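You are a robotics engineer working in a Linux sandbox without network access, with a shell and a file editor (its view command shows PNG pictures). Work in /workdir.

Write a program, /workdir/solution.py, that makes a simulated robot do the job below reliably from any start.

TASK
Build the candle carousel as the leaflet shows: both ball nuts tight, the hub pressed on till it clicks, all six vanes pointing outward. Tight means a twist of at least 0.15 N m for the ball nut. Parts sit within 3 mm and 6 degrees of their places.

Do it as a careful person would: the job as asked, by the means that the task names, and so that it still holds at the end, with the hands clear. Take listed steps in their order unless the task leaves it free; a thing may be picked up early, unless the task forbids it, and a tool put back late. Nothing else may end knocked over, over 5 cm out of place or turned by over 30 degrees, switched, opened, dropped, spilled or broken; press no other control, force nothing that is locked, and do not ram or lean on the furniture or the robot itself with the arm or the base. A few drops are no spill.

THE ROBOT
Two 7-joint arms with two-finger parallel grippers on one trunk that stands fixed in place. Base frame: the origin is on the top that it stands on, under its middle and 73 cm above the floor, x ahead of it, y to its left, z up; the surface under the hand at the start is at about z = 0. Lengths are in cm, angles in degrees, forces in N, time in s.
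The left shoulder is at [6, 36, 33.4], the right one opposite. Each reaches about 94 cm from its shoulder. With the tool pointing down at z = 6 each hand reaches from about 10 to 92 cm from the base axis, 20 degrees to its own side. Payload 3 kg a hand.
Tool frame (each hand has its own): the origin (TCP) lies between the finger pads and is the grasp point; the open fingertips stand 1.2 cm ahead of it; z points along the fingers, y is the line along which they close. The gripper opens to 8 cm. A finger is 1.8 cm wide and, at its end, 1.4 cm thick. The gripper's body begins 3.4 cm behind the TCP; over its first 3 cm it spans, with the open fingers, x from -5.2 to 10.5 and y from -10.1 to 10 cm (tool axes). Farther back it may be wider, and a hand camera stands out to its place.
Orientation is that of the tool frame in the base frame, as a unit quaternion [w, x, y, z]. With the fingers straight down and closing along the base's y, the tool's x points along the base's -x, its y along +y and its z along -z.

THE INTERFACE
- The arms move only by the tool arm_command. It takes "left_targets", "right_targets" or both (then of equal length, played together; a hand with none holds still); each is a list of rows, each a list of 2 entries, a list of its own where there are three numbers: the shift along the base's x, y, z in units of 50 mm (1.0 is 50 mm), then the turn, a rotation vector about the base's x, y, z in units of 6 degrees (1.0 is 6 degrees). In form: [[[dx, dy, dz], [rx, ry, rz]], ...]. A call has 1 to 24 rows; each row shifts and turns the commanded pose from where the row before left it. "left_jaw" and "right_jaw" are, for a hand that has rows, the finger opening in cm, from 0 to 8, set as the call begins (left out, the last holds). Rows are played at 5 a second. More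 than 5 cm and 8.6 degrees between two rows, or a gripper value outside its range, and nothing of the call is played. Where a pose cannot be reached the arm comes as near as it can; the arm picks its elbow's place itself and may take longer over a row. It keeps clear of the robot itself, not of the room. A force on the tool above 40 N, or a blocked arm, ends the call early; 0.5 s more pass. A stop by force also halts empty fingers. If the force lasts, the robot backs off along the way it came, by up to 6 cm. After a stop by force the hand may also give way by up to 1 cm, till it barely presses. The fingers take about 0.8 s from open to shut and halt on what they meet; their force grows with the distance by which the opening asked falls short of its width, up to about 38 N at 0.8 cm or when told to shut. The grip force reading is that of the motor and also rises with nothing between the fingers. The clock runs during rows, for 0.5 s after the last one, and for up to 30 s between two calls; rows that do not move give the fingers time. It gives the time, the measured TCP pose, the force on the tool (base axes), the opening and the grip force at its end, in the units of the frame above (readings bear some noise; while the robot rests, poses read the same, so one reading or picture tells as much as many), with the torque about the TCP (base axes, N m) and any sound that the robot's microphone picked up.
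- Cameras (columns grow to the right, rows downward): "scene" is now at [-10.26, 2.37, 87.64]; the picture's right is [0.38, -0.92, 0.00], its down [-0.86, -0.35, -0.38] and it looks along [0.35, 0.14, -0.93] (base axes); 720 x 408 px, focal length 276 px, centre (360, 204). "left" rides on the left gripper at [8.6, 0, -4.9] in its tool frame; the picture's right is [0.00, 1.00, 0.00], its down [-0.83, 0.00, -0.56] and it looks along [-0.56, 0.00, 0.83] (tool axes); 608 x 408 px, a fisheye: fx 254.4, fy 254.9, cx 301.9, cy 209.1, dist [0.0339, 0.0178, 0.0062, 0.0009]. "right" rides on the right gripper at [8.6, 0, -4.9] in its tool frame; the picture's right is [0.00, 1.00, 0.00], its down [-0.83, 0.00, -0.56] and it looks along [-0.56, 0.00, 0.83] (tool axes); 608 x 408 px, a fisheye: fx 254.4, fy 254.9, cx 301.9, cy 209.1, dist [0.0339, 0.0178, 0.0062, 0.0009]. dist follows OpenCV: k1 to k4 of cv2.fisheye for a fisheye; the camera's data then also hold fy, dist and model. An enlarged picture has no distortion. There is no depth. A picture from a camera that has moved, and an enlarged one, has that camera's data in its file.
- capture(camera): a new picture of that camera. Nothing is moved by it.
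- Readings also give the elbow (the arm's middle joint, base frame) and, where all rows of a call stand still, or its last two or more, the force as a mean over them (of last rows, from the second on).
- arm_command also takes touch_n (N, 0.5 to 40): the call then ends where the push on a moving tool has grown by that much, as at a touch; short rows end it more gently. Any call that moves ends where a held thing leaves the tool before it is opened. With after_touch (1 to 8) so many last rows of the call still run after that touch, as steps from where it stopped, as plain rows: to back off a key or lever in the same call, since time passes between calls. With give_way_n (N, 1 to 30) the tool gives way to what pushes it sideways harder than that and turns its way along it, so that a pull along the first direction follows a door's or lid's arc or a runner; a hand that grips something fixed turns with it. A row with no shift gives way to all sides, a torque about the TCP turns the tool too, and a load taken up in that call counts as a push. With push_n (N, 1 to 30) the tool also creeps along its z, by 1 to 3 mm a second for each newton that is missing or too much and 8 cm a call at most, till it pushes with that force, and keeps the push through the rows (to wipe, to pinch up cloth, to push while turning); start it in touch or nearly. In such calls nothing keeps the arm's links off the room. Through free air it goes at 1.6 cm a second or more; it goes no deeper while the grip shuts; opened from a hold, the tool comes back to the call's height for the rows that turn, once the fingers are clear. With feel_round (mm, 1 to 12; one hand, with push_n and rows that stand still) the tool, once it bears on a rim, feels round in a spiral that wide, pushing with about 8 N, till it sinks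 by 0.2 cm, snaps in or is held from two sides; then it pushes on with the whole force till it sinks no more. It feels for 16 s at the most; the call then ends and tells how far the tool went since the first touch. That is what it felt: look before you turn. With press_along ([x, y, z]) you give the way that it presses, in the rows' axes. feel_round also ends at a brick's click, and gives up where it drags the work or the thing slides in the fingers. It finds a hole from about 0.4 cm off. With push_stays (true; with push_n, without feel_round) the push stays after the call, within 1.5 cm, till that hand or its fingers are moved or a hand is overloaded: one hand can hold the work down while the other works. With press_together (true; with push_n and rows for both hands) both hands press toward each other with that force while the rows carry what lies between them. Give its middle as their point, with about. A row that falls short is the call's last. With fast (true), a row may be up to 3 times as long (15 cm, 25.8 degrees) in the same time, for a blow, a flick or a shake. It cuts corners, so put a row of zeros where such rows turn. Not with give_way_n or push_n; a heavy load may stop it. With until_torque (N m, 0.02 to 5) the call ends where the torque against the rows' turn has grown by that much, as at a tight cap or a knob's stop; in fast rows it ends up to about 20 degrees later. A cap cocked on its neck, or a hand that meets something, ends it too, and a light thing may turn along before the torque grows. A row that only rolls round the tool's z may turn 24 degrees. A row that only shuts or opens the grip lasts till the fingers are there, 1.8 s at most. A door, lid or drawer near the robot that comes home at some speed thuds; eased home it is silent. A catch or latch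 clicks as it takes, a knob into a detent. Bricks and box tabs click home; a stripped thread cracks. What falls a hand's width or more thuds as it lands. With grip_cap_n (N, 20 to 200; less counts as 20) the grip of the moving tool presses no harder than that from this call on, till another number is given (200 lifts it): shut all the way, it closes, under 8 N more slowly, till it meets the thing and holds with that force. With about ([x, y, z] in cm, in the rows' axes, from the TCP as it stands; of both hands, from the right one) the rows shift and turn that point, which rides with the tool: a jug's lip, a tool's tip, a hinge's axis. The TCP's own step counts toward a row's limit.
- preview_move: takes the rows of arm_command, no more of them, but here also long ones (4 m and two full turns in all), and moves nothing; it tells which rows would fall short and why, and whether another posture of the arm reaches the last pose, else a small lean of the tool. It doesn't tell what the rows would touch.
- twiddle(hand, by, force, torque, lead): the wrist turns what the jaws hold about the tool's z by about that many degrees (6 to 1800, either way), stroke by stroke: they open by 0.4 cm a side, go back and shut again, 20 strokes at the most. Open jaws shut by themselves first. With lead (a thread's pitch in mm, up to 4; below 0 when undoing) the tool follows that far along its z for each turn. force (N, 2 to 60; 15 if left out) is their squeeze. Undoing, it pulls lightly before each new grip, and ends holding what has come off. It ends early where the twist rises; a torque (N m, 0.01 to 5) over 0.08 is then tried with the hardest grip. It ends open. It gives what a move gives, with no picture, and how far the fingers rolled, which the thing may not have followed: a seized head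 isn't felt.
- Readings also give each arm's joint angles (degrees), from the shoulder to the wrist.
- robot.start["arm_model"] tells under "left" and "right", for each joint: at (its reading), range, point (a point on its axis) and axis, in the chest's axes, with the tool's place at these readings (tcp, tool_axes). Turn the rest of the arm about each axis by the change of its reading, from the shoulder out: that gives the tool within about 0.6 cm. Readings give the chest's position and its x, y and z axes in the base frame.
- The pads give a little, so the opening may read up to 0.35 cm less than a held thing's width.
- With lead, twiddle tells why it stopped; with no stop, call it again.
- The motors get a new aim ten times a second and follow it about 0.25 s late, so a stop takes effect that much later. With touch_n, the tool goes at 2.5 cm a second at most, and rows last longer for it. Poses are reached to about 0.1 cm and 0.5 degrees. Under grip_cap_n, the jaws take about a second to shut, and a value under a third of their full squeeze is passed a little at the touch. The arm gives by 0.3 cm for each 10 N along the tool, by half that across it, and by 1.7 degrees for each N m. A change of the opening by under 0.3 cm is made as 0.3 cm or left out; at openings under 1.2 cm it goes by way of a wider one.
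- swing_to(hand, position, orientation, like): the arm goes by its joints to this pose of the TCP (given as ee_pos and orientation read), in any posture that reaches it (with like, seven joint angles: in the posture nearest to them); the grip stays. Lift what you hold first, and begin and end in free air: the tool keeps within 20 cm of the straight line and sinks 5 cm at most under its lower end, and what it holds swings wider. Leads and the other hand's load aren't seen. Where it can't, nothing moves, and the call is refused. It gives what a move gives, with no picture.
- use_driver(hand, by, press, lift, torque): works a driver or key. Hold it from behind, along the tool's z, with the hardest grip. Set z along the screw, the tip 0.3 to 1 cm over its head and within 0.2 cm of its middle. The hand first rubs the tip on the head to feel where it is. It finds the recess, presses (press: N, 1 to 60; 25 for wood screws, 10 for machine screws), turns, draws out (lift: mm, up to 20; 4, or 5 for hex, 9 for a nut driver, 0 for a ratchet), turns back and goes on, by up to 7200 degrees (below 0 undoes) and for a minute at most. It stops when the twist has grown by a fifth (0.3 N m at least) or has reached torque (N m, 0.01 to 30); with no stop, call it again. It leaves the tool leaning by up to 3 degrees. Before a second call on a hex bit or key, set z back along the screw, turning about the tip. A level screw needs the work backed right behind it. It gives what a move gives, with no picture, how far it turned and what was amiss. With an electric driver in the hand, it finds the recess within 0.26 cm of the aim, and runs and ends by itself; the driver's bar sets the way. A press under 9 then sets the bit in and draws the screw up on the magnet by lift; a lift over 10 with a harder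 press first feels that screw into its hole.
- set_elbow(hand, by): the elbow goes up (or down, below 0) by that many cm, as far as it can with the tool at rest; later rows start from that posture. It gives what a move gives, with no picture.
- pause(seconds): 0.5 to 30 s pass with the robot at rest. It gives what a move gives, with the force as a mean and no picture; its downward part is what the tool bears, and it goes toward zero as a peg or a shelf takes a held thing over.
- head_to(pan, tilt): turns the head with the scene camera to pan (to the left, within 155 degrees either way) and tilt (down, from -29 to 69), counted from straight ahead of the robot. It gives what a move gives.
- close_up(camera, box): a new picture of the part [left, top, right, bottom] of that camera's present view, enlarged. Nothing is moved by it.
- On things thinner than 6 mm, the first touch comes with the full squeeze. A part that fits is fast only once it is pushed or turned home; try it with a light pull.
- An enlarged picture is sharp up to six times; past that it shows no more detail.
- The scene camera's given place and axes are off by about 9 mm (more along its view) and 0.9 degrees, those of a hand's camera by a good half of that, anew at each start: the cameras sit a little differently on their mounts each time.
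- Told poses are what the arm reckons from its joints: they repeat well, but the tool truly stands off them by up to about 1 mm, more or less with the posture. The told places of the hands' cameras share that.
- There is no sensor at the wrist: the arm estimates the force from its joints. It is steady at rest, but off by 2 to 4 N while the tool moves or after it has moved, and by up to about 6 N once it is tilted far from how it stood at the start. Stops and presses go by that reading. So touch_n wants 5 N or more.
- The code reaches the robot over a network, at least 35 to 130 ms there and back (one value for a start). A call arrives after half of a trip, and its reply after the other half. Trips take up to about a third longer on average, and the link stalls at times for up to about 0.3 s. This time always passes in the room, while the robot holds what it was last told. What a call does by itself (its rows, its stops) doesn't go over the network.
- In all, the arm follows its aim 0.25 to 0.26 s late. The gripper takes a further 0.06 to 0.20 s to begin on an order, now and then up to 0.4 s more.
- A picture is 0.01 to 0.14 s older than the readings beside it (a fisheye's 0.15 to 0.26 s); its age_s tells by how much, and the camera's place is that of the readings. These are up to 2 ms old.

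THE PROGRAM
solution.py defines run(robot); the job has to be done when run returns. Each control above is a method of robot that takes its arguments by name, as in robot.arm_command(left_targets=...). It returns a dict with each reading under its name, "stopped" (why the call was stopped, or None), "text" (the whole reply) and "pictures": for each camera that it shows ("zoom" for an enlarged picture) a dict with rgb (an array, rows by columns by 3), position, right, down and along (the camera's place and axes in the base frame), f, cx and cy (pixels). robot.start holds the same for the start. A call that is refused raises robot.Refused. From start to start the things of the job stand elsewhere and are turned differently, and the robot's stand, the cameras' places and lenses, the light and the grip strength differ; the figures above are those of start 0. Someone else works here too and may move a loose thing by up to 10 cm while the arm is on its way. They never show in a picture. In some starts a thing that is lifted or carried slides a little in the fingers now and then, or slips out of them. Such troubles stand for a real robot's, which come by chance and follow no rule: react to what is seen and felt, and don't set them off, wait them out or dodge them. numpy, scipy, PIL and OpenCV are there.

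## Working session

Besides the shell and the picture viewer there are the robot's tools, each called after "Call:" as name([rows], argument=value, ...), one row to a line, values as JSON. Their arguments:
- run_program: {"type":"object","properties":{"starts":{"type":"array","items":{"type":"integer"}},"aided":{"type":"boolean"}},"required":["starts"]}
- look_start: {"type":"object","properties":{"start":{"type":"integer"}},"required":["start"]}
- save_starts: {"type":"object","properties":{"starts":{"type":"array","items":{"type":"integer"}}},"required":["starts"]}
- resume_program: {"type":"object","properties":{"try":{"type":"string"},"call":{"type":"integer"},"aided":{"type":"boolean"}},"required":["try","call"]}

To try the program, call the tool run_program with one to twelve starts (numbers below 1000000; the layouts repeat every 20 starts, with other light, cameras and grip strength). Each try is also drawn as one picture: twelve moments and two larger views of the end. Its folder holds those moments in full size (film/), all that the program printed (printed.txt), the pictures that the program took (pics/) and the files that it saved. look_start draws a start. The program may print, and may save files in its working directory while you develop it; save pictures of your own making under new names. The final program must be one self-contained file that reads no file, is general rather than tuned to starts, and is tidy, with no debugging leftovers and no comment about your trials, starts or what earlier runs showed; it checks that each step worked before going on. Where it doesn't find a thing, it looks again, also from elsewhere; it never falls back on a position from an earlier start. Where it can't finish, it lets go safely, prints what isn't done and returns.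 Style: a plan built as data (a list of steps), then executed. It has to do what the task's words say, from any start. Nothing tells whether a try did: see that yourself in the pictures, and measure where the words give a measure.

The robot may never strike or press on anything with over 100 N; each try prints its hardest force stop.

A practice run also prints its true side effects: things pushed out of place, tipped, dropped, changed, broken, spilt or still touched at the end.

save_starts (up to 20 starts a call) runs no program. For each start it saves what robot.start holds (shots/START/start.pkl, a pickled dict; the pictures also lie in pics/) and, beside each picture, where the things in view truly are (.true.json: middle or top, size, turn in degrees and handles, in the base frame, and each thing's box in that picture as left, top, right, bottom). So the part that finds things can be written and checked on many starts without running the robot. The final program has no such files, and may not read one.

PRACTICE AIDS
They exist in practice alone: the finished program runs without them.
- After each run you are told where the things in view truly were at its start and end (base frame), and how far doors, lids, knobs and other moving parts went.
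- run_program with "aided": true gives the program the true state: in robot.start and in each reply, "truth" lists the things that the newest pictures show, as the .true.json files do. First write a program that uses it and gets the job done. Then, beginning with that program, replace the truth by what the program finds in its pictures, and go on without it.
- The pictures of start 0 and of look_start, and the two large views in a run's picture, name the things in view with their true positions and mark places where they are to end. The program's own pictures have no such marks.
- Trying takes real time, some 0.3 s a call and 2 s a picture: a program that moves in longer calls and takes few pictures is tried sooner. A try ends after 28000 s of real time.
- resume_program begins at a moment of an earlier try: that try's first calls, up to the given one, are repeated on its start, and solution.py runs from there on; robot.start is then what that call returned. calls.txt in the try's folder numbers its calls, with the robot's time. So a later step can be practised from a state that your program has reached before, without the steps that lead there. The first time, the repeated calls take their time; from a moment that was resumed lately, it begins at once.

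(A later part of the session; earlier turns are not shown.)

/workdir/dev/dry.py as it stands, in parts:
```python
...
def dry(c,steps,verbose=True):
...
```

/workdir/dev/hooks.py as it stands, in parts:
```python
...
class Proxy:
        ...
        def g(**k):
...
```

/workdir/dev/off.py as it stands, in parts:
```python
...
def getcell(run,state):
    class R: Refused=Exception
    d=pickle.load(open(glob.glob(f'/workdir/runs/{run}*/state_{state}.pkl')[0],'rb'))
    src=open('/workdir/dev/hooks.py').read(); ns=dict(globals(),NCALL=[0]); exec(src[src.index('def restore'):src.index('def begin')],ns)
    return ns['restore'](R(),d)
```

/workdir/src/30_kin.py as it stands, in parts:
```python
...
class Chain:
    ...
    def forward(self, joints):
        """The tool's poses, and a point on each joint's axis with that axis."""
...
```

```bash
cd /workdir; cat src/65_build.py src/70_plan.py; cat dev/e9.py dev/hooks.py
```

```text
# ---------------------------------------------------------------------------- doing a step

PITCH, FREE_TURNS, TIGHT, BEAM_WIDTH = 0.1, 4.0, 0.22, 2.74
TURNING_GRASP = Grasp((0, 0, 1.0), 2.4)


class Job:
    """One part on its way from the table to its seat."""

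    def __init__(self, planner, step, way):
        self.planner, self.cell, self.step, self.way = planner, planner.cell, step, way
        self.arm, self.thing, self.carrier = way.arm, way.thing, way.carrier
        self.name, self.threaded = step.kind.name, False

    def seat(self, height=0.0):
        """The part's pose at that height over its seat."""
        frame = self.carrier.frame @ self.way.seat
        return shifted(frame, frame[:3, 2] * height)

    def mouth(self, height=0.0):
        return self.seat(self.step.entry + height)

    def on_spindle(self, height=0.0):
        return pose(place(self.cell.all(TURNTABLE)[0].frame, Z * (SPINDLE_TOP + height)), self.seat()[:3, :3])

    def tool_for(self, frame):
        return frame @ inverse(self.arm.grip)

    def held_frame(self):
        return self.arm.tool @ self.arm.grip

    # seeing

    def check_grip(self, view):
        """Measures how the held part sits in the fingers; it may have slid down or swung between the pads."""
        arm, kind, across = self.arm, self.step.kind, unit(self.arm.tool[:3, 1] * (X + Y))
        pivot = pose(place(arm.tool, Z * 0.4), np.column_stack([np.cross(across, Z), across, Z]))
        spin = kind.repeat > 0
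        firm = Freedom(pivot, np.array([0.1, 0.1, 0.02, 0.3, 0.3, spin]), np.array([0.1, 0.1, 0, 0, 0, 0]))
        slid = Freedom(pivot, np.array([0.3, 0.1, 0.5, 0.5, 10, spin]), np.array([0.4, 0, 1.0, 0, 24, 0]))
        sighting = plainest(fit([view], kind.shape, self.held_frame(), freedom) for freedom in (firm, slid))
        if sighting.match < 0.3:
            raise Failed(f"the {self.name} does not sit in the fingers as it should")
        self.thing.frame, arm.grip = sighting.frame, inverse(arm.tool) @ sighting.frame
        view.load = [Thing(kind, sighting.frame)]
        if angle_between(arm.grip[:3, 2], self.way.hold[2, :3]) > 7 and not self.threaded:
            raise Slid(f"the {self.name} has slid in the fingers")

    def look_at_held(self, *more):
        view = self.arm.look(np.vstack([place(self.held_frame(), self.step.kind.shape.cloud), *more]))
        self.check_grip(view)
        return view

    def peek(self, point):
        """Moves aside, no farther than needed, so that the camera sees a point past the held part."""
        arm = self.arm
        tools = [shifted(arm.tool, heading(yaw) * far) for far in (0, 1.5, 2.5, 3.5) for yaw in np.arange(0, 360, 45.0)]
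        gaps = self.cell.space(arm).hand_gaps(np.array(tools), arm.gap, arm.load())
        ring, fingers = point + around(0.7, 1) * 0.7 + Z * 0.05, Shape(hand_shape(arm.gap)[0], grain=9, spacing=9)
        shown = []
        for tool, gap in zip(tools, gaps):
            rays = ring + np.linspace(0.01, 1, 60)[:, None, None] * (place(tool, arm.mount[:3, 3]) - ring)
            screens = [(self.step.kind.shape, tool @ arm.grip), (fingers, tool)]
            screens += [(other.kind.shape, other.frame) for other in self.cell.near(self.thing) if other.carrier]
            hidden = np.any([shape.holds(place(inverse(frame), rays)) for shape, frame in screens], (0, 1))
            shown.append(1 - hidden.mean() - 0.08 * norm(tool[:3, 3] - arm.tool[:3, 3]) - (gap < min(gaps[0], 1.2) - 0.1))
        best = tools[int(np.argmax(shown))]
        if best is not tools[0] and arm.can_reach(best):
            arm.move(best, 1.0, rest=2)
        return arm.look()

    # handling

    def pick(self):
        arm, thing, way = self.arm, self.thing, self.way
        self.cell.other(arm).park()
        arm.set_jaw(way.grasp.opening)
        arm.travel(way.pick.joints, way.pick.above)
        first = arm.look()
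        self.cell.locate(thing, [first], 1.0)
        goal = thing.footing() @ way.hold
        if not arm.can_reach(raised(goal, way.rise), goal):
            raise Failed(f"the arm does not get down to the {self.name}")
        arm.move(raised(goal, way.rise))
        if arm.move(raised(goal, 0.2), 0.5, rest=2, touch_n=8):
            raise Failed(f"the hand met something on its way to the {self.name}")
        self.cell.locate(thing, [arm.look(thing.cloud()), first], 0.3)
        arm.move_exactly(thing.footing() @ way.hold, 0.09)
        arm.set_jaw(0)
        if abs(arm.gap - way.grasp.width + 0.07) > 0.22:
            raise Failed(f"the fingers missed the {self.name}")
        arm.held, arm.grip = thing, inverse(arm.tool) @ thing.frame
        arm.grip = shifted(arm.grip, -Y * place(arm.grip, way.grasp.point + 0.25 * Z)[1])
        if arm.move(raised(arm.tool, way.rise), 1.0, rest=1):
            raise Failed(f"the {self.name} did not come up")
        if self.step.detour and lean_of(thing.frame) < 5:
            self.cell.things.append(Thing(self.step.detour.carrier, thing.footing()))
        self.look_at_held()

    def lay_down(self, spot, station):
        arm = self.arm
        arm.travel(station.joints, station.above)
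        arm.move(raised(station.tool, -0.1), 0.3, touch_n=7)
        self.let_go(self.way.grasp.opening)
        self.thing.frame = spot
        self.cell.locate(self.thing, [arm.look()], 1.0)

    def let_go(self, opening):
        self.arm.set_jaw(opening)
        self.arm.held = None
        self.arm.move(raised(self.arm.tool, self.way.rise), 1.5, rest=2)

    def line_up(self, target, mouth):
        """Brings the held part to just over a mouth, measuring both it and the thing that has the mouth.
        A part that is already threaded on the spindle can't be moved aside for the first look."""
        first = self.arm.look() if self.threaded else self.peek(mouth()[:3, 3])
        self.check_grip(first)
        if not self.threaded:
            self.cell.locate_built(target, first)
        self.arm.move(self.tool_for(mouth(1.5)), 1.0)
        self.arm.move(self.tool_for(mouth(0.5)), 0.5, rest=2)
        second = self.look_at_held(mouth()[:3, 3] + CORNERS * (3, 3, 0))
        if not self.threaded:
            self.cell.locate(target, [second, first], 0.3)
        self.arm.move_exactly(self.tool_for(mouth(0.25)))

    def lower(self, frame, step, force):
        """Lowers the held part toward a pose till it bears; tells how far it is still above it."""
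        self.arm.move(self.tool_for(frame), step, touch_n=force)
        self.thing.frame = self.held_frame()
        return self.thing.position[2] - frame[2, 3]

    def enter(self, target, mouth):
        """Starts the held part into a mouth: by sight, and where that fails by feel."""
        for attempt in range(4):
            self.line_up(target, mouth)
            if self.lower(mouth(-0.55), 0.1, 7) < 0.25:
                return
            if attempt:
                self.arm.play([STILL] * 3, push_n=8, feel_round=3, press_along=[0, 0, -1])
                miss = self.held_frame()[:3, 3] - mouth()[:3, 3]
                if miss[2] < -0.3:
                    return self.cell.relocate(target, shifted(target.frame, miss * (X + Y)))
            self.arm.move(raised(self.arm.tool, 2.0), 1.0, rest=1)
        raise Failed(f"the {self.name} did not go in")

    def put(self):
        arm, way = self.arm, self.way
        arm.travel(way.put.joints, way.put.above)
        if self.step.over_spindle:
            self.enter(self.cell.all(TURNTABLE)[0], self.on_spindle)
            self.threaded = True
            self.lower(self.mouth(1.5), 0.3, 10)
        getattr(self, self.step.finish)()
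        self.let_go(way.grasp.width + RELEASE_PLAY)
        self.check_seat()
        if self.carrier.kind in KIT:
            self.thing.carrier = self.carrier
        else:
            self.cell.things.remove(self.carrier)

    def check_seat(self):
        """Looks whether the part has stayed where it was let go."""
        thing, left_at = self.thing, self.thing.frame
        self.cell.locate(thing, [self.arm.look(thing.cloud())], 0.5)
        if norm(thing.position - left_at[:3, 3]) > 0.6:
            raise Failed(f"the {self.name} has not stayed in its seat")
        thing.frame = self.seat()

    def rest(self):
        self.enter(self.carrier, self.mouth)
        for force in (10, 14, 18):
            if self.thing.position[2] > self.seat(1.5)[2, 3]:
                self.lower(self.seat(0.6), 0.25, force)
            short = self.lower(self.seat(-0.12), 0.1, force)
            if short < 0.35:
                return
        raise Failed(f"the {self.name} stopped {short:.1f} cm short of its seat")

    def brace(self):
        """The other hand forks the beam's far end, so that the carousel can't turn along with a nut."""
        helper, foot = self.cell.other(self.arm), self.cell.all(FOOT)[0]
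        station = self.planner.brace(self.step, self.way)
        hold = inverse(foot.frame) @ station.tool
        helper.set_jaw(BRACE_OPENING)
        helper.travel(station.joints, station.above)
        self.cell.locate(foot, [helper.look()], 1.0)
        helper.move(raised(foot.frame @ hold, BRACE_RISE))
        if helper.move(raised(foot.frame @ hold, 0.2), 0.5, rest=2, touch_n=8):
            raise Failed("the other hand met something on its way to the beam")
        self.cell.locate(foot, [helper.look()], 0.3)
        helper.move_exactly(foot.frame @ hold, 0.09)
        helper.set_jaw(BEAM_WIDTH + 0.6)
        return helper

    def regrip(self, wind_back_to=None):
        arm = self.arm
        if arm.gap < self.way.grasp.width + 0.35:
            arm.set_jaw(self.way.grasp.width + RELEASE_PLAY)
        if wind_back_to is not None:
            if arm.roll(arm.roll_range()[0]) or arm.move(pose(wind_back_to, arm.tool[:3, :3]), rest=1):
                raise Failed("the hand met something")
        arm.set_jaw(0)
        if abs(arm.gap - self.way.grasp.width) > 0.35:
            raise Failed(f"the fingers lost the {self.name}")

    def screw(self):
        """Runs the nut down stroke by stroke, the carousel free to centre itself under the hand. Then, with the
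        carousel held fast, turns on till the twist keeps rising at once from each fresh grip."""
        arm, hold = self.arm, TURNING_GRASP.tool(0)
        self.enter(self.carrier, self.mouth)
        self.lower(self.seat(), 0.1, 5)
        arm.set_jaw(self.way.grasp.opening)
        arm.move_exactly(upright(np.r_[self.seat()[:2, 3], self.thing.position[2]], yaw_of(arm.tool @ inverse(hold))) @ hold)
        helper = self.brace()
        self.regrip()
        start, turns, stalls = arm.tool[:3, 3], 0.0, 0
        lowest = max(self.seat()[2, 3], NUT_LEVEL) + hold[2, 3]
        while stalls < 3:
            if turns > 9:
                raise Failed(f"the {self.name} does not get tight")
            if turns > FREE_TURNS and helper.gap > BEAM_WIDTH + 0.3:
                helper.set_jaw(0)
                if abs(helper.gap - BEAM_WIDTH) > 0.35:
                    raise Failed("the other hand missed the beam")
            yaw, stroke = yaw_of(arm.tool), arm.roll_range()[1]
            if turns > FREE_TURNS:
                stopped = arm.roll(stroke, 6 if stalls else 12, until_torque=TIGHT)
            else:
                stopped = arm.move(raised(arm.tool, -PITCH)) or arm.roll(stroke)
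            gained = (yaw - yaw_of(arm.tool) + 20) % 360 - 20
            turns += gained / 360
            stalls = stalls + 1 if stopped and gained < 40 else max(stalls - 1, 0)
            self.regrip(np.r_[start[:2], max(start[2] - turns * PITCH + 0.05, lowest)] if arm.roll_range()[1] < 70 else None)
        arm.roll(55, 5)
        arm.set_jaw(self.way.grasp.width + RELEASE_PLAY)
        helper.set_jaw(BRACE_OPENING)
        helper.move(raised(helper.tool, BRACE_RISE), 1.5, rest=2)
        self.cell.locate(self.carrier, [helper.look()], 1.0)
        self.thing.frame = self.seat()

    def press(self):
        """Pushes the hub down the spindle, harder each time, till it clicks."""
        self.enter(self.carrier, self.mouth)
        self.lower(self.seat(), 0.1, 6)
        for depth in (0.5, 0.75, 0.95):
            self.lower(self.seat(-depth), 0.1, 34)
            if self.cell.heard("snap", "click"):
                return
        raise Failed(f"the {self.name} did not click")

    def recover(self, failure):
        """Backs off after a failed attempt and finds out where things are now. Gives a way on if the part is still held."""
        arm, way, cell = self.arm, self.way, self.cell
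        cell.call("pause", seconds=1.0)
        if arm.held and not way.grasp.width / 2 < arm.gap < way.grasp.width + 0.35:
            arm.held = None
        if not arm.held:
            arm.set_jaw(max(arm.gap, way.grasp.opening))
            self.planner.shunned.append((arm, way.pick.joints, 2))
            cell.things.remove(self.thing)
            cell.recount(arm, self.thing.position)
            return None
        arm.rise_to(max(arm.tool[2, 3] + 2, way.put.above[2, 3] * (norm(arm.tool[:2, 3] - way.put.tool[:2, 3]) < 5)))
        if not isinstance(failure, Slid):
            self.planner.shunned.append((arm, way.put.joints, 2))
            cell.recount(arm, self.carrier.position)
        onward = self.planner.choose_anew(self.step, way) if self.step.finish == "rest" else None
        if not onward:
            self.lay_down(*self.planner.spare_place(way))
        return onward


def carry_out(cell, planner, step):
    way, planner.shunned = None, []
    for _ in range(6):
        way = way or planner.choose(step)
        if not way and step.detour:
            carry_out(cell, planner, step.detour)
            way = planner.choose(step)
        if not way:
            raise Failed(f"no hand can take a {step.kind.name} to its place")
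        job = Job(planner, step, way)
        try:
            if not way.arm.held:
                job.pick()
            return job.put()
        except Failed as failure:
            print(f"{failure}; trying again")
            way = job.recover(failure)
    raise Failed(f"the {step.kind.name} did not get to its place")


# ---------------------------------------------------------------------------- the plan

def seats(places, yaw=0.0):
    return [upright(at, yaw) for at in places]


CUP_DEPTH, PIN_DEPTH = 0.8, 1.45
SPINDLE_LEVEL = FOOT_TOP - PIN_DEPTH + SPINDLE_TOP
BEAM_LEVEL = FOOT_TOP + PILLAR.top
NUT_LEVEL = BEAM_LEVEL + BEAM.top
HUB_BORE = 1.25
RODS = (-ROD_OFFSET, ROD_OFFSET)

SET_TEALIGHT = Step(
    "set a tealight in its recess", TEALIGHT, FOOT, seats((x, y, FOOT_TOP - CUP_DEPTH) for x, y in CUPS), CUP_DEPTH,
    [Grasp((0, 0, 1.05), 3.8, tilt, cost=abs(tilt) / 20) for tilt in (0, -15, 15, -30, -45)])
SET_TURNTABLE = Step(
    "stand the turntable's pin in the foot", TURNTABLE, FOOT, seats([(0, 0, FOOT_TOP - PIN_DEPTH)], 90), PIN_DEPTH,
    [Grasp((0, 0, 15.1), 0.6, play=2.4)])
SET_TREE = Step(
    "stand a tree in the turntable", TREE, TURNTABLE,
    seats((x, 0, DISC_TOP - TREE_PEG) for x in (-TREE_OFFSET, TREE_OFFSET)), TREE_PEG,
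    [Grasp((0, 0, 1.25), 2.5, tilt, cost=cost) for tilt, cost in ((-45, 0), (-35, 0.2), (-55, 0.2))])
SET_PILLAR = Step(
    "slide a pillar over a rod", PILLAR, FOOT, seats((x, 0, FOOT_TOP) for x in RODS), ROD_TOP - FOOT_TOP,
    [Grasp((0, 0, 9.2), 2.58, tilt, cost=abs(tilt) / 15) for tilt in (0, -15, 15, -30)])
SET_BEAM = Step(
    "lay the beam over the spindle and the rods", BEAM, FOOT, seats([(0, 0, BEAM_LEVEL)]), ROD_TOP - BEAM_LEVEL,
    [Grasp((side * x, 0, 0.25), 2.8, tilt, (yaw + 90 - 90 * side,), cost + abs(tilt) / 15)
     for x, yaw, cost in ((4.2, 0, 0), (3.4, 0, 0.2), (5.0, 0, 0.2), (6.6, 180, 0.5), (8.0, 180, 0.8))
     for side in (1, -1) for tilt in (0, -20)],
    over_spindle=True)
SCREW_NUT = Step(
    "screw a ball nut tight", NUT, FOOT, seats((x, 0, NUT_LEVEL) for x in RODS), ROD_TOP - NUT_LEVEL,
    [Grasp((0, 0, 0.45), 2.4)], "screw",
    braces=[Grasp((side * 8.2, 0, -0.3), 2.8, tilt, (90 + 90 * side,), abs(tilt - 35) / 30)
            for side in (1, -1) for tilt in (25, 35, 45, 55)])
PRESS_HUB = Step(
    "press the hub on the spindle", HUB, TURNTABLE, seats([(0, 0, SPINDLE_TOP - HUB_BORE)]), HUB_BORE,
    [Grasp((0, 0, 0.3), 5.7, tilt, cost=abs(tilt) / 10) for tilt in (0, -15, 15)], "press")
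SHUNT_VANE = Step(
    "move a vane to a handier slot of its rack", VANE, RACK_SLOT, [np.eye(4)], VANE_TAB,
    [Grasp((1.0, 0, VANE_TAB + 0.25), 0.78, tilt, (180,), abs(tilt + 48) / 20, 1.2) for tilt in (-48, -54, -42)])
SET_VANE = Step(
    "plug a vane into the hub", VANE, HUB,
    [upright(heading(yaw) * SLOT_OFFSET + Z * (HUB_TOP - VANE_TAB), yaw) for yaw in np.arange(0, 360, 60.0)], VANE_TAB,
    [Grasp((1.2, 0, VANE_TAB + 0.25), 0.78, tilt, (yaw,), abs(tilt) / 20 + yaw / 90, 1.2)
     for yaw, tilts in ((0, (0, -15, 15, -25, -36)), (180, (0, 15, -15, 22))) for tilt in tilts],
    corner=21, detour=SHUNT_VANE)

PLAN = ([SET_TEALIGHT] * 4 + [SET_TURNTABLE] + [SET_TREE] * 2 + [SET_PILLAR] * 2 + [SET_BEAM] + [SCREW_NUT] * 2
        + [PRESS_HUB] + [SET_VANE] * 6)

def run(robot):
    import resource
    cell=begin(robot); p=Planner(cell); bad=[]
    say('RSS',resource.getrusage(0).ru_maxrss//1000)
    for k,step in list(enumerate(PLAN))[FROM:UPTO]:
        try:
            carry_out(cell,p,step); save_state(cell,k+1)
        except Exception as e:
            say(traceback.format_exc()); print('FAILED',k,e); say('FAILED',k,e); save_state(cell,'f%d'%k)
            if any(a.held for a in cell.arms) or step.kind not in (TEALIGHT,TREE,VANE) or not isinstance(e,Failed): break
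    else:
        for a in cell.arms: a.park()
    say('END rss',resource.getrusage(0).ru_maxrss//1000,'cpu',time.process_time())

# ======== development hooks
import pickle, time, traceback, base64, zlib
np.set_printoptions(precision=2,suppress=True,linewidth=170)
LAST=[None]
WATCH=('nut','hub')
LOGF=open('log.txt','w'); NCALL=[0]; NVIEW=[0]; T0=time.time()
def say(*a): print(*[round(float(x),2) if isinstance(x,(float,np.floating)) else x for x in a],file=LOGF,flush=True)
def dump(d):
    with open('shots.pkl','ab') as f: pickle.dump(d,f)
def keep(view,tag,**kw):
    d=dict(view.__dict__); d['cache']={}; d['load']=[]; d['rgb']=cv2.imencode('.png',view.rgb)[1]
    dump(dict(tag=tag,view=d,**kw))
STD=('left_','right_','t:','chest','head pan','left joints','right joints')
def extra(r): return [l[:170] for l in r['text'].split('\n') if l and not l.startswith(STD)]
def st(a,tag=''):
    r=a.cell.reading; h=a.side
    say(tag,'t',r['t'],a.tool[:3,3],'F',a.force,'T',r[h+'_wrist_torque'],'gap',a.gap,r[h+'_grip_force'],extra(r))
class Proxy:
    def __init__(s,r): s.r=r; s.start=r.start; s.Refused=r.Refused
    def __getattr__(s,name):
        f=getattr(s.r,name)
        def g(**k):
            try: r=f(**k)
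            except s.Refused as e: say('  REFUSED',name,str(e)[:200],np.round(k.get('like',[])),LAST[0] and LAST[0].get(k.get('hand','left')+'_joint angles')); raise
            NCALL[0]+=1
            if 'left_joint angles' in r: LAST[0]=r
            h=k.get('hand') or ('left' if 'left_targets' in k else 'right' if 'right_targets' in k else None)
            if r.get('truth'):
                with open('truth.pkl','ab') as tf: pickle.dump((NCALL[0],r['truth']),tf)
            if name=='preview_move':
                if 'fall short' in r['text']: say('  #%d preview'%NCALL[0],r['text'][:300])
            elif h:
                o={a:b for a,b in k.items() if a not in('hand','left_targets','right_targets','position','orientation','like')}
                say('  #%d'%NCALL[0],name[:5],h[0],len(k.get(h+'_targets',[])),o or '','t',r['t'],np.array(r[h+'_ee_pos']),'F',np.array(r[h+'_wrist_force']).round(1),'g',r[h+'_finger_gap'],(r['stopped'] or '')[8:80],[l for l in extra(r) if 'ound' in l or 'lick' in l or 'short' in l or 'thud' in l or name in('twiddle',)] or '')
            return r
        return g
_look=Arm.look
def look(s,points=None):
    v=_look(s,points); v.id=NVIEW[0]; NVIEW[0]+=1; keep(v,'v',side=s.side,tool=s.tool,gap=s.gap,call=NCALL[0]); return v
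Arm.look=look
_fit=fit; QUIET=[True]; FITS=[]
def fit(views,shape,frame,freedom,others=()):
    s=_fit(views,shape,frame,freedom,others)
    if not QUIET[0]:
        name=[k.name for k in (*KIT,LEAFLET,RACK_SLOT) if k.shape is shape]; name=name[0] if name else '?'
        say('  fit',name,[v.id for v in views],'m',s.match,s.frame[:3,3],'d',s.frame[:3,3]-frame[:3,3],turn_vector(s.frame[:3,:3]@frame[:3,:3].T).round(1),'lean',lean_of(s.frame))
        with open('fits.pkl','ab') as f: pickle.dump(dict(name=name,ids=[v.id for v in views],start=frame,frame=s.frame,match=s.match,freedom=dict(freedom.__dict__),others=[(o.kind.name,o.frame) for o in [*others,*views[0].load]],parts=[([k.name for k in KIT if k.shape is sh][0],fr) for sh,fr in getattr(shape,'parts',[])]),f)
    return s
_find=Survey.find
def find(s,*a,**k):
    q=QUIET[0]; QUIET[0]=True; r=_find(s,*a,**k); QUIET[0]=q
    say('  found',[(t.kind.name,*t.position.round(1).tolist(),round(yaw_of(t.frame)),round(lean_of(t.frame))) for t in r]); return r
Survey.find=find
_choose=Planner.choose
def choose(s,*a,**k):
    t=time.process_time(); w=_choose(s,*a,**k)
    if not w: say('WAY none',time.process_time()-t); return w
    ty=lambda T: round(np.degrees(np.arctan2(-T[0,1],T[1,1])))
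    say('WAY',w.thing.kind.name,w.thing.position,w.arm.side,'tilt',w.grasp.tilt,'yaws',ty(w.pick.tool),ty(w.put.tool),'cost',w.cost,w.pick.cost,w.put.cost,w.pick.joints.round(),w.put.joints.round(),'cpu',time.process_time()-t); return w
Planner.choose=choose
_recover=Job.recover; NREC=[0]
def recover(s,f):
    say('TROUBLE',f); NREC[0]+=1; save_state(s.cell,'r%d'%NREC[0]); return _recover(s,f)
Job.recover=recover
def save_state(cell,tag):
    s={k:v for k,v in cell.robot.start.items() if k!='pictures'}
    s['pictures']={a.side:{**a.lens,'rgb':a.lens['rgb'].shape} for a in cell.arms}
    d=dict(start=s,ncall=NCALL[0],reading={k:v for k,v in cell.reading.items() if k not in('pictures','arm_model')},
        things=[(t.kind.name,t.frame,cell.things.index(t.carrier) if t.carrier else None) for t in cell.things],stands=cell.stands,
        arms=[(a.mounting,cell.things.index(a.held) if a.held else None,a.grip) for a in cell.arms])
    pickle.dump(d,open(f'state_{tag}.pkl','wb')); say('STATE',tag,'call',NCALL[0],'real',round(time.time()-T0))
def restore(robot,d):
    s=d['start']
    for p in s['pictures'].values():
        if isinstance(p['rgb'],tuple): p['rgb']=np.zeros(p['rgb'],np.uint8)
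    robot.start=s; cell=Cell(robot); cell.reading=d['reading']; NCALL[0]=d['ncall']
    K={k.name:k for k in (*KIT,LEAFLET,RACK_SLOT)}
    cell.things=[Thing(K[n],f) for n,f,c in d['things']]
    for t,(n,f,c) in zip(cell.things,d['things']): t.carrier=None if c is None else cell.things[c]
    if d['ncall']==603: cell.all(HUB)[0].frame=upright((49.7,-28.1,0),-7)
    cell.stands=np.vstack([d['stands']]+([column((42.5,-13),4.5,2)] if d['ncall']==486 else [])); cell.floor=0.0
    for a,(m,h,g) in zip(cell.arms,d['arms']): a.mounting=m; a.held=None if h is None else cell.things[h]; a.grip=g
    return cell
def begin(robot):
    robot=Proxy(robot)
    if 'STATE' in globals(): cell=restore(robot,pickle.loads(zlib.decompress(base64.b64decode(STATE))))
    else:
        cell=Cell(robot); cell.take_stock(); save_state(cell,0)
    QUIET[0]=False
    return cell
```

```bash
cd /workdir; ls runs | tail -15; grep -h REFUSED runs/046_start*/log.txt | cut -c1-150 | sed 's/\[.*//' | sort | uniq -c | sort -rn | head -20; echo; grep -B3 -A1 REFUSED runs/046_start20/log.txt | cut -c1-330 | head -60
```

```text
043_start0
044_start3
045_start3
046_start20
046_start21
046_start22
046_start24
046_start26
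046_start27
046_start28
046_start29
046_start30
046_start31
046_start32
046_start33
     55   REFUSED swing_to it found no way there; nothing moved 

  #113 swing r 0  t 153.4 [44.52 -9.58 55.71] F [-3.9 -1.9 -1.2] g 5.2  
  #114 swing r 0  t 155.5 [40.4  -0.48 47.43] F [-4.7  0.3 -0.4] g 5.2  
  #115 swing r 0  t 157.4 [19.86 -8.29 27.21] F [-1.5  0.1 -1. ] g 5.2  
  REFUSED swing_to it found no way there; nothing moved [  62.    9.   27.  165.  150.   -8. -121.] [74.8, -26.9, 4.0, 155.1, 153.2, -27.5, -164.9]
  #116 swing r 0  t 158.8 [ 16.62 -11.13  15.35] F [-1.3  1.   2. ] g 5.2  
  REFUSED swing_to it found no way there; nothing moved [  62.    9.   27.  165.  150.   -8. -121.] [68.4, -9.1, 15.3, 160.0, 151.6, -17.7, -143.2]
  #117 swing r 0  t 159.8 [ 13.91 -14.17  10.09] F [-2.3  1.3  0.3] g 5.2  
  REFUSED swing_to it found no way there; nothing moved [  62.    9.   27.  165.  150.   -8. -121.] [66.5, 0.1, 19.5, 162.1, 151.3, -13.3, -133.3]
  REFUSED swing_to it found no way there; nothing moved [  64.    5.   23.  163.  150.  -11. -127.] [66.5, 0.1, 19.5, 162.1, 151.3, -13.3, -133.3]
TROUBLE the right arm refuses to swing there
--
  fit tealight [32] m 0.83 [ 10.38 -18.28   3.42] d [ 0.01 -0.04  0.02] [ 0.2 -0.   0. ] lean 0.09
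  fit tealight [32] m 0.78 [ 10.36 -18.2    3.49] d [-0.    0.05  0.08] [ 1.5 -0.1  0. ] lean 1.34
  #150 swing r 0  t 204.8 [21.18 -8.49 27.75] F [-3.2 -0.9 -0.4] g 3.66  
  REFUSED swing_to it found no way there; nothing moved [ 65.  -7.   8. 142. 105.  -8. -63.] [65.3, -26.6, 10.4, 153.8, 156.7, -27.5, -38.9]
  #151 swing r 0  t 206.2 [27.81 -1.02 29.11] F [-3.9 -1.  -1.3] g 3.66  
  #152 swing r 0  t 207.6 [31.14  7.45 29.15] F [-3.9  0.6 -1. ] g 3.66  
  REFUSED swing_to it found no way there; nothing moved [ 67.  12.   4. 130.  53.  11. -86.] [65.9, -7.0, 6.9, 141.0, 108.3, -8.2, -66.2]
  #153 swing r 0  t 209.0 [31.43 15.11 26.87] F [-2.5  0.   1. ] g 3.66  
--
  fit tree [56] m 0.46 [ 39.31 -18.43   7.32] d [ 0.32 -0.17  0.48] [-4.8 -8.4 -0. ] lean 9.81
  #281 swing r 0  t 384.6 [40.47 -8.71 13.98] F [-1.5  0.7  0.7] g 2.36  
  #282 swing r 0  t 386.5 [32.07 16.69 28.85] F [-2.3 -1.3 -1.4] g 2.36  
  REFUSED swing_to it found no way there; nothing moved [ 84.  27.  -8. 116. -71.  56. -45.] [78.2, 9.4, -1.6, 121.4, -66.9, 62.2, -57.5]
  REFUSED swing_to it found no way there; nothing moved [ 81.  18.  -5. 119. -69.  59. -51.] [78.2, 9.4, -1.6, 121.4, -66.9, 62.2, -57.5]
  #283 swing r 0  t 387.5 [31.94 17.64 25.57] F [-1.8 -1.3 -1.1] g 2.36  
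  REFUSED swing_to it found no way there; nothing moved [ 81.  18.  -5. 119. -69.  59. -51.] [78.0, 13.8, -1.4, 120.1, -68.4, 61.1, -54.2]
  REFUSED swing_to it found no way there; nothing moved [ 79.  16.  -3. 119. -69.  60. -53.] [78.0, 13.8, -1.4, 120.1, -68.4, 61.1, -54.2]
TROUBLE the right arm refuses to swing there
--
  fit pillar [58, 57] m 0.76 [35.13 -6.2  -0.05] d [-0.04  0.08 -0.03] [-0.1  0.   0. ] lean 0.12
  fit ball nut [58, 57] m 0.91 [26.97 -9.92 -0.08] d [-0.02 -0.2  -0.05] [-0.  0.  0.] lean 0.0
  #294 swing r 0  t 416.9 [30.67 17.33 28.59] F [-3.5  0.3 -1.1] g 2.36  
  REFUSED swing_to it found no way there; nothing moved [ 84.  27.  -8. 116. -71.  56. -45.] [79.1, 10.1, -0.7, 120.7, -66.1, 63.6, -57.3]
  REFUSED swing_to it found no way there; nothing moved [ 81.  19.  -4. 118. -68.  60. -51.] [79.1, 10.1, -0.7, 120.7, -66.1, 63.6, -57.3]
  REFUSED swing_to it found no way there; nothing moved [ 80.  14.  -2. 120. -67.  62. -54.] [79.1, 10.1, -0.7, 120.7, -66.1, 63.6, -57.3]
  #295 swing r 0  t 417.9 [30.72 17.72 26.96] F [-3.1 -0.5 -0.6] g 2.36  
  REFUSED swing_to it found no way there; nothing moved [ 80.  14.  -2. 120. -67.  62. -54.] [78.9, 12.3, -0.7, 120.1, -66.8, 63.0, -55.7]
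TROUBLE the right arm refuses to swing there
--
  fit pillar [60, 59] m 0.73 [35.13 -6.21 -0.05] d [-0.04  0.06 -0.04] [-0.1  0.   0. ] lean 0.12
  fit ball nut [60, 59] m 0.92 [26.97 -9.91 -0.07] d [-0.03 -0.2  -0.04] [-0.  0.  0.] lean 0.0
  #306 swing r 0  t 447.9 [30.65 17.29 28.56] F [-1.5 -2.7 -2.3] g 2.36  
  REFUSED swing_to it found no way there; nothing moved [ 84.  27.  -8. 116. -71.  56. -46.] [78.0, 10.2, 0.5, 120.6, -66.3, 64.0, -56.9]
  REFUSED swing_to it found no way there; nothing moved [ 81.  19.  -4. 118. -69.  60. -51.] [78.0, 10.2, 0.5, 120.6, -66.3, 64.0, -56.9]
  REFUSED swing_to it found no way there; nothing moved [ 79.  14.  -2. 119. -67.  62. -54.] [78.0, 10.2, 0.5, 120.6, -66.3, 64.0, -56.9]
  #307 swing r 0  t 448.9 [30.77 17.71 26.95] F [-3.7 -0.2 -1.3] g 2.36  
  REFUSED swing_to it found no way there; nothing moved [ 79.  14.  -2. 119. -67.  62. -54.] [77.8, 12.4, 0.5, 120.0, -67.0, 63.4, -55.4]
TROUBLE the right arm refuses to swing there
```

```bash
cd /workdir; cat dev/off.py dev/dry.py; cat tools/r.sh tools/b.sh tools/l.sh tools/sub.py; cat /tmp/p8.py
```

```text
import sys,glob,json,pickle,time
sys.path.insert(0,'/workdir/tools')
from sh import load
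from sheet import sheet
for f in sorted(glob.glob('/workdir/src/*.py')): exec(compile(open(f).read(),f,'exec'))
np.set_printoptions(precision=2,suppress=True,linewidth=170)
def views(run):
    out=[]
    for d in load(glob.glob('/workdir/runs/'+run+'*')[0]):
        v=View.__new__(View); v.load=[]; v.__dict__.update(d['view']); v.meta=d; v.cache={}; out.append(v)
    return out
def truth(n):
    f=glob.glob(f'/workdir/shots/{n%20}/**/*scene.true.json',recursive=True)[0]
    return json.load(open(f))
def draw(view,shape,frame,img=None,col=(0,255,0),k=1,others=()):
    if img is None: img=cv2.resize(view.rgb,None,fx=k,fy=k,interpolation=cv2.INTER_CUBIC)
    p,_=outline(view,shape,frame,others)
    for u,v in (view.project(place(frame,p))+0.5)*k-0.5:
        if 0<=int(round(v))<img.shape[0] and 0<=int(round(u))<img.shape[1]: img[int(round(v)),int(round(u))]=col
    return img
def cal11(n,tags=('wide',)):
    CAL=pickle.load(open('/tmp/cal11.pkl','rb')); V=[v for v in views(f'011_start{n}') if v.meta['tag'] in tags]
    for v in V:
        v.camera=v.told@CAL[n,v.meta['side']][0]
        if v.dist is not None: v.grey=table_grey(v)
    return V
def flat_rgb(v,z,xs=(0,72),ys=(-58,64),g=0.2):
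    P=np.stack(np.meshgrid(np.arange(xs[1],xs[0],-g),np.arange(ys[1],ys[0],-g),[z],indexing='ij'),-1)[:,:,0]
    return v.sample(v.rgb,v.project(P))*v.shows(P)[...,None]
def ray(v,px):
    d=(np.array(px,float)-v.centre)/v.focal; r=norm(d)
    if v.dist is not None:
        th=r
        for _ in range(20): th=r/np.polyval([*v.dist[::-1],1],th**2)
        loc=np.r_[d/r*np.sin(th),np.cos(th)]
    else: loc=unit(np.r_[d,1])
    return v.camera[:3,:3]@loc
def onz(v,px,z=0):
    d=ray(v,px); return v.eye+d*(z-v.eye[2])/d[2]
def tri(*obs):
    A=np.zeros((3,3));b=np.zeros(3)
    for v,px in obs:
        d=ray(v,px);M=np.eye(3)-np.outer(d,d);A+=M;b+=M@v.eye
    return np.linalg.solve(A,b)
def fits(run):
    F=[]
    try:
        with open(glob.glob('/workdir/runs/'+run+'*')[0]+'/fits.pkl','rb') as f:
            while True: F.append(pickle.load(f))
    except EOFError: return F
def dimfit(vs,shape,frame,free=(1,1,1,0,0,0,1,1,0),others=(),reaches=(10,8,6,4,3,2)):
    """pose + radial %, vertical %, y-extra %"""
    from scipy.optimize import least_squares
    free=np.array(free,bool); x=np.zeros(9)
    def W(x,p): return place(pose(frame[:3,3]+x[:3],turn(x[3:6])@frame[:3,:3]),p*(1+np.array([x[6],x[6]+x[8],x[7]])/100))
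    for reach in reaches:
        fd=[]
        for v in vs:
            p,t=outline(v,shape,pose(frame[:3,3]+x[:3],turn(x[3:6])@frame[:3,:3]),others)
            if len(p)>5: fd.append((v,p,*nearest_edges(v,W(x,p),t@frame[:3,:3].T,reach if v.dist is None else min(reach,3))))
        def res(z):
            y=x.copy(); y[free]=z
            return np.concatenate([np.sum((v.project(W(y,p))-px)*n,1)*np.sqrt(w) for v,p,px,n,w in fd])
        r=least_squares(res,x[free],loss='cauchy',f_scale=reach/5); x[free]=r.x
    return frame[:3,3]+x[:3],x[3:6],x[6:],np.median(abs(r.fun))
def getcell(run,state):
    class R: Refused=Exception
    d=pickle.load(open(glob.glob(f'/workdir/runs/{run}*/state_{state}.pkl')[0],'rb'))
    src=open('/workdir/dev/hooks.py').read(); ns=dict(globals(),NCALL=[0]); exec(src[src.index('def restore'):src.index('def begin')],ns)
    return ns['restore'](R(),d)
exec(open('/workdir/dev/off.py').read())
def setarm(c,a,j):
    T=a.chain.forward(j)[0][0]; x,y,z,w=Rotation.from_matrix(T[:3,:3]).as_quat()
    c.reading.update({a.side+'_ee_pos':T[:3,3].tolist(),a.side+'_orientation':[w,x,y,z],a.side+'_joint angles':list(j)})
def parked(a):
    T=pose(a.chain.shoulder*(X+Y)+(33,3*a.outward,54),tool_axes(0)); j=a.postures(T[None])[1]; return j[abs(j[:,4]).argmin()]
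def dry(c,steps,verbose=True):
    p=Planner(c); out=[]
    for step in steps:
        t=time.process_time()
        w=p.choose(step)
        if not w and step.detour:
            w=p.choose(step.detour)
            if w:
                out.append('[shunt%d %s %.1f]'%(w.grasp.tilt,w.carrier.position[:2].round(),w.cost)); setarm(c,w.arm,w.put.joints); w.thing.frame=w.carrier.frame; c.things.remove(w.carrier); w=p.choose(step)
        if not w: out.append('FAIL '+step.kind.name); continue
        if step.detour: c.things.append(Thing(RACK_SLOT,w.thing.frame))
        o=c.other(w.arm); setarm(c,o,parked(o)); setarm(c,w.arm,w.put.joints)
        b=''
        if step.braces:
            setarm(c,w.arm,w.arm.chain.solve(w.put.tool[None],w.put.joints)[0][0])
            try: b='/b%.1f'%p.brace(step,w).cost
            except Failed: b='/NOBRACE'
            setarm(c,w.arm,w.put.joints)
        car=w.carrier; w.thing.frame=car.frame@w.seat; w.thing.carrier=car
        out.append('%s:%s%d%s/%.1f%s%s'%(step.kind.name[:3],w.arm.side[0],w.grasp.tilt,'R' if w.grasp.yaws==(180,) and step.kind is VANE else '',w.cost,b,'(%ds)'%(time.process_time()-t) if time.process_time()-t>6 else ''))
    return ' '.join(out)
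#!/bin/bash
# r.sh from upto [run state]
(cat /workdir/dev/e9.py; echo "FROM,UPTO=$1,$2") > /tmp/e.py; /workdir/tools/b.sh /tmp/e.py $3 $4
#!/bin/bash
# usage: b.sh experiment.py [run state]
cd /workdir; cat src/*.py dev/hooks.py $1 > solution.py
if [ -n "$2" ]; then python3 - "$2" "$3" <<'PY'
import sys,glob,base64,zlib,pickle
f=glob.glob(f'/workdir/runs/{sys.argv[1]}*/state_{sys.argv[2]}.pkl')[0]; b=open(f,'rb').read()
open('/workdir/solution.py','a').write(f"\nSTATE={base64.b64encode(zlib.compress(b))!r}\n"); print(f,'call',pickle.loads(b)['ncall'])
PY
fi
python3 -m py_compile solution.py; date
#!/bin/bash
# brief log: l.sh run [pattern]
cat /workdir/runs/$1*/log.txt | grep -v '^    ' | grep -v -e ' swing ' -e '^  File' | sed 's/  */ /g; s/\[ /[/g; s/arm_c //; s/00000000[0-9]*//g; s/99999999[0-9]*/9/g' | cut -c1-${2:-170}
def sub(path, old, new):
    path=path if path.startswith('/') else '/workdir/'+path
    s=open(path).read()
    assert s.count(old)==1, (path, s.count(old), old)
    open(path,'w').write(s.replace(old,new))
def cut(path, first, after, new):
    """replace from `first` up to (not including) `after`"""
    path=path if path.startswith('/') else '/workdir/'+path
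    s=open(path).read(); a=s.index(first); b=s.index(after,a) if after else len(s)
    open(path,'w').write(s[:a]+new+s[b:])
exec(open('/workdir/dev/dry.py').read())
for r in sys.argv[1:]:
    c=getcell(r,0); t=time.process_time(); print(r,dry(c,PLAN),'cpu %d'%(time.process_time()-t),flush=True)
```

```bash
cd /workdir; cat > /tmp/rf.py <<'E'
exec(open('/workdir/dev/dry.py').read())
import re
for n in (20,21,22,24,26,27,28,29,30,31,32,33):
    L=open(f'/workdir/runs/046_start{n}/log.txt').read().split('\n')
    c=getcell(f'046_start{n}',0); way=''; last=None
    for i,l in enumerate(L):
        if l.startswith('WAY'): way=l[4:50]
        if 'REFUSED' in l:
            a,b=re.findall(r'\[([^\]]*)\]',l); g=np.array(a.split(),float); s=np.array(b.split(','),float)
            if last is not None and np.allclose(last,s): 
                continue
            last=s
            k=i
            while 'swing' not in L[k] or 'REFUSED' in L[k]: k+=1 if k<len(L)-1 and k>=i else -1
            side=None
            for kk in range(i,max(i-40,0),-1):
                m=re.search(r'#\d+ (swing|arm_c) ([lr]) ',L[kk])
                if m: side=m.group(2); break
            arm=c.left if side=='l' else c.right
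            T=arm.chain.forward(np.array([s,g]))[0]
            nxt=[x for x in L[i:i+6] if 'TROUBLE' in x]
            print(n,side,way[:12],s.round(),'->',g.round(),T[0,:3,3].round(),T[1,:3,3].round(),'TR' if nxt else '')
E
python3 /tmp/rf.py | sed 's/\. / /g; s/  */ /g; s/\.\]/]/g'
```

```text
20 r tealight [ 1 [ 75 -27 4 155 153 -28 -165] -> [ 62 9 27 165 150 -8 -121] [20 -8 27] [ 10 -18 6] 
20 r tealight [ 1 [ 68 -9 15 160 152 -18 -143] -> [ 62 9 27 165 150 -8 -121] [ 17 -11 15] [ 10 -18 6] TR
20 r tealight [ 1 [ 66 0 20 162 151 -13 -133] -> [ 62 9 27 165 150 -8 -121] [ 14 -14 10] [ 10 -18 6] TR
20 r tealight [ 1 [ 65 -27 10 154 157 -28 -39] -> [ 65 -7 8 142 105 -8 -63] [21 -9 28] [31 7 29] 
20 r tealight [ 1 [ 66 -7 7 141 108 -8 -66] -> [ 67 12 4 130 53 11 -86] [31 7 29] [29 20 22] 
20 r tree [ 38.97 [ 78 9 -2 121 -67 62 -58] -> [ 84 27 -8 116 -71 56 -45] [32 17 29] [32 19 16] TR
20 r tree [ 38.97 [ 78 14 -1 120 -68 61 -54] -> [ 81 18 -5 119 -69 59 -51] [32 18 26] [32 18 22] TR
20 r tree [ 38.97 [ 79 10 -1 121 -66 64 -57] -> [ 84 27 -8 116 -71 56 -45] [31 17 29] [32 19 16] TR
20 r tree [ 38.97 [ 79 12 -1 120 -67 63 -56] -> [ 80 14 -2 120 -67 62 -54] [31 18 27] [31 18 25] TR
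20 r tree [ 38.97 [ 78 10 0 121 -66 64 -57] -> [ 84 27 -8 116 -71 56 -46] [31 17 29] [32 19 16] TR
20 r tree [ 38.97 [ 78 12 0 120 -67 63 -55] -> [ 79 14 -2 119 -67 62 -54] [31 18 27] [32 18 26] TR
22 l vane [24.6 [-82 16 88 154 101 -5 79] -> [-17 -4 45 158 40 15 73] [46 37 13] [44 19 15] 
22 l vane [35.05 [ 15 20 -36 145 -146 -21 38] -> [ 27 5 -24 147 -97 4 23] [35 43 7] [51 27 15] 
24 r tealight [ 2 [ -4 -7 16 151 99 26 -78] -> [ -8 9 28 165 150 -8 -115] [ 51 -26 21] [ 24 -34 6] 
24 r tealight [ 2 [ -2 1 18 158 124 9 -97] -> [ -8 9 28 165 150 -8 -115] [ 41 -30 10] [ 24 -34 6] TR
24 r tealight [ 2 [ -6 5 24 161 138 0 -107] -> [ -8 9 28 165 150 -8 -115] [ 33 -32 7] [ 24 -34 6] TR
24 r tealight [ 2 [ -3 6 24 164 140 -3 -105] -> [ -8 9 28 165 150 -8 -115] [ 29 -33 6] [ 24 -34 6] TR
24 r tealight [ 2 [ 21 -26 -13 159 -82 50 -112] -> [ 22 9 -27 165 -150 -8 -185] [ 48 -39 29] [ 24 -34 6] 
24 r tealight [ 2 [ 20 -9 -18 162 -117 21 -148] -> [ 22 9 -27 165 -150 -8 -185] [ 43 -33 15] [ 24 -34 6] TR
24 r tealight [ 2 [ 17 0 -19 164 -132 7 -168] -> [ 22 9 -27 165 -150 -8 -185] [ 35 -32 9] [ 24 -34 6] TR
24 r tealight [ 2 [ 16 4 -19 164 -142 -1 -176] -> [ 22 9 -27 165 -150 -8 -185] [ 30 -33 7] [ 24 -34 6] TR
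27 r ball nut [ 2 [ 13 10 46 146 97 -2 30] -> [ 36 3 24 142 48 22 2] [36 -1 14] [32 9 20] 
27 r ball nut [ 1 [ 64 -16 -5 146 -154 -28 77] -> [ 67 -10 -7 144 -105 -6 46] [17 -2 26] [21 11 30] 
28 r tealight [ 1 [ 71 -21 -1 145 155 -28 -157] -> [ 70 -14 -1 131 105 7 -137] [25 -5 30] [32 15 45] 
28 l vane [29.55 [ -33 16 3 153 -145 -21 26] -> [-12 -0 2 153 -94 10 -31] [30 39 7] [49 38 15] 
28 l vane [24.31 [ 31 16 -48 159 151 -6 103] -> [ 19 -20 -35 161 137 -27 110] [24 53 7] [29 51 18] 
28 l vane [24.31 [ 17 -19 -34 160 138 -27 108] -> [ 24 -19 -23 157 90 3 69] [29 51 18] [50 41 25] 
28 l vane [24.31 [ 18 -18 -26 159 115 -11 89] -> [ 24 -19 -23 157 90 3 69] [41 50 21] [50 41 25] 
29 r tree [ 39.08 [ 72 -2 7 117 -50 92 -57] -> [ 82 30 -6 123 -56 65 -29] [30 7 41] [30 7 8] 
29 r tree [ 39.08 [ 71 6 8 118 -51 86 -50] -> [ 77 14 1 120 -53 78 -43] [31 9 33] [31 10 24] TR
29 r tree [ 39.08 [ 71 10 8 119 -52 82 -46] -> [ 77 14 1 120 -53 78 -43] [31 10 29] [31 10 24] TR
29 l vane [24.43 [ -7 -5 -5 159 -108 -8 31] -> [ 19 -11 -1 157 -62 10 38] [43 32 16] [47 18 22] 
29 l vane [29.63 [ 13 14 -38 154 -149 -17 36] -> [ 25 3 -26 150 -99 7 15] [30 43 7] [50 31 14] 
31 r tealight [ 1 [ 125 14 -64 135 -103 -4 2] -> [ 98 20 -35 127 -52 15 35] [25 14 20] [33 19 18] 
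31 r ball nut [ 3 [ -18 9 28 168 -48 6 -197] -> [ 17 -28 8 168 6 36 -203] [ 34 -24 5] [ 37 -23 21] 
31 l vane [29.7 [ -2 -19 -3 153 -105 -8 48] -> [ 13 -22 1 158 -61 11 48] [50 28 30] [49 21 30] 
31 l vane [24.57 [ 33 16 -50 160 150 -6 105] -> [ 12 -29 -27 154 145 -27 99] [25 53 7] [35 51 26] 
31 l vane [24.57 [ 11 -29 -27 154 146 -27 98] -> [ 22 -27 -17 155 91 -1 44] [35 51 26] [51 40 33] 
31 l vane [24.57 [ 17 -28 -23 154 118 -14 71] -> [ 22 -27 -17 155 91 -1 44] [44 50 30] [51 40 33] 
31 l vane [24.57 [ 20 -26 -16 155 90 -0 46] -> [ 32 -25 -8 156 37 25 -11] [51 40 33] [47 17 31] 
32 l tealight [ 1 [ 26 -14 46 168 37 1 17] -> [ 54 12 13 169 53 -18 -5] [26 2 18] [28 12 7] 
32 r ball nut [ 2 [ 88 9 -23 168 37 6 103] -> [ 58 -26 -4 168 -3 36 113] [ 24 -11 5] [25 -9 20] 
33 r ball nut [ 2 [ 30 -1 6 158 107 9 -103] -> [ 2 10 21 165 148 -7 -110] [ 39 -19 12] [ 24 -33 5] 
33 r ball nut [ 2 [ 15 5 15 162 128 1 -107] -> [ 2 10 21 165 148 -7 -110] [ 33 -28 7] [ 24 -33 5] TR
33 r ball nut [ 2 [ 9 8 17 163 139 -3 -110] -> [ 2 10 21 165 148 -7 -110] [ 29 -31 6] [ 24 -33 5] TR
33 l vane [29.75 [ -3 -16 -13 142 -158 -27 82] -> [ 12 -14 -8 143 -105 -3 50] [44 39 29] [55 23 34] 
```

```bash
cd /workdir; for n in 22 28; do tools/l.sh 046_start$n 200 | grep -B9 -A1 'TROUBLE the ball nut has slid' | grep -v found; echo; done | cut -c1-190
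```

```text
 #492 l 1 t 757.4 [26.09 -24.85 5.19] F [0.4 -0.3 -1.7] g 3.83 
 #493 l 9 {'touch_n': 8} t 759.9 [26.06 -24.75 1.76] F [0.3 -0.4 -0.9] g 3.83 
 fit ball nut [88, 87] m 0.89 [26.04 -24.78 -0.11] d [-0.05 -0. 0.03] [-0. 0. 0.] lean 0.04
 #495 l 2 {'left_jaw': 0.0} t 761.3 [26.06 -24.76 1.76] F [0.2 -0.5 -1.2] g 2.51 
 #496 l 5 t 762.9 [26.08 -24.7 5.26] F [0.2 -0.8 -1.7] g 2.51 
 fit ball nut [89] m 0.75 [26.05 -24.67 3.39] d [-0.01 0.04 -0. ] [-0.1 0.1 -0. ] lean 0.16
 fit ball nut [89] m 0.77 [26. -24.7 3.41] d [-0.05 0.02 0.02] [-0.8 1.2 -0. ] lean 1.43
 fit ball nut [90] m 0.71 [27.89 15. 16.4 ] d [0.01 -0.01 -0.01] [-0. -0. -0.] lean 0.71
 fit ball nut [90] m 0.78 [27.82 15.27 16.35] d [-0.07 0.27 -0.06] [15.4 4.6 0. ] lean 15.39
TROUBLE the ball nut has slid in the fingers
STATE r2 call 503 real 1763
--
 #520 l 9 {'touch_n': 8} t 795.6 [39.89 18.07 1.82] F [0. -1.6 2.4] g 3.8 
 fit ball nut [93, 92] m 0.77 [39.98 18.06 -0.07] d [0.03 -0. -0.05] [-0. -0. -0.] lean 0.03
 #522 l 3 t 797.1 [40. 17.98 1.62] F [-0.8 -0.3 1.7] g 3.8 
 #523 l 2 {'left_jaw': 0.0} t 798.6 [40. 17.98 1.62] F [-0.7 -0.1 1.6] g 2.38 
 #524 l 5 t 800.2 [39.93 18.04 5.12] F [-0.1 -1. -2.3] g 2.38 
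 fit ball nut [94] m 0.67 [39.89 18.08 3.44] d [-0. 0.03 0.01] [0. -0. -0.] lean 0.09
 fit ball nut [94] m 0.62 [39.86 18.09 3.46] d [-0.04 0.04 0.03] [0. -0.3 -0. ] lean 0.22
 fit ball nut [95] m 0.74 [27.91 14.96 16.57] d [0.01 0.01 -0.02] [-0. -0. -0.] lean 0.22
 fit ball nut [95] m 0.8 [27.83 15.27 16.5 ] d [-0.08 0.31 -0.1 ] [14.7 4.3 0. ] lean 15.17
TROUBLE the ball nut has slid in the fingers
STATE r3 call 530 real 1815

 fit ball nut [79, 78] m 0.87 [33.18 -19.55 0.08] d [-0.04 -0.02 0.06] [0. -0. 0.] lean 0.04
 #395 r 3 t 628.9 [33.16 -19.49 1.71] F [1.3 -1.3 0.8] g 3.78 
 #396 r 3 t 630.1 [33.2 -19.58 1.73] F [1.7 -0.4 0.7] g 3.78 
 #397 r 2 {'right_jaw': 0.0} t 631.4 [33.2 -19.58 1.74] F [1.7 -0.4 0.3] g 2.38 
 #398 r 5 t 633.0 [33.17 -19.61 5.26] F [0.7 0.8 0.3] g 2.38 
 fit ball nut [80] m 0.69 [33.22 -19.72 3.59] d [0.04 -0.12 -0.01] [0. -0.1 -0. ] lean 0.38
 fit ball nut [80] m 0.64 [33.12 -19.74 3.59] d [-0.06 -0.14 -0.01] [-2.1 4.6 -0. ] lean 4.78
 fit ball nut [81] m 0.79 [34.93 10.24 16.61] d [0.01 0.01 -0.01] [-0. 0. 0.] lean 0.46
 fit ball nut [81] m 0.86 [34.91 10.6 16.54] d [-0.01 0.37 -0.08] [18.1 1. -0. ] lean 18.58
TROUBLE the ball nut has slid in the fingers
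STATE r1 call 403 real 1283
```

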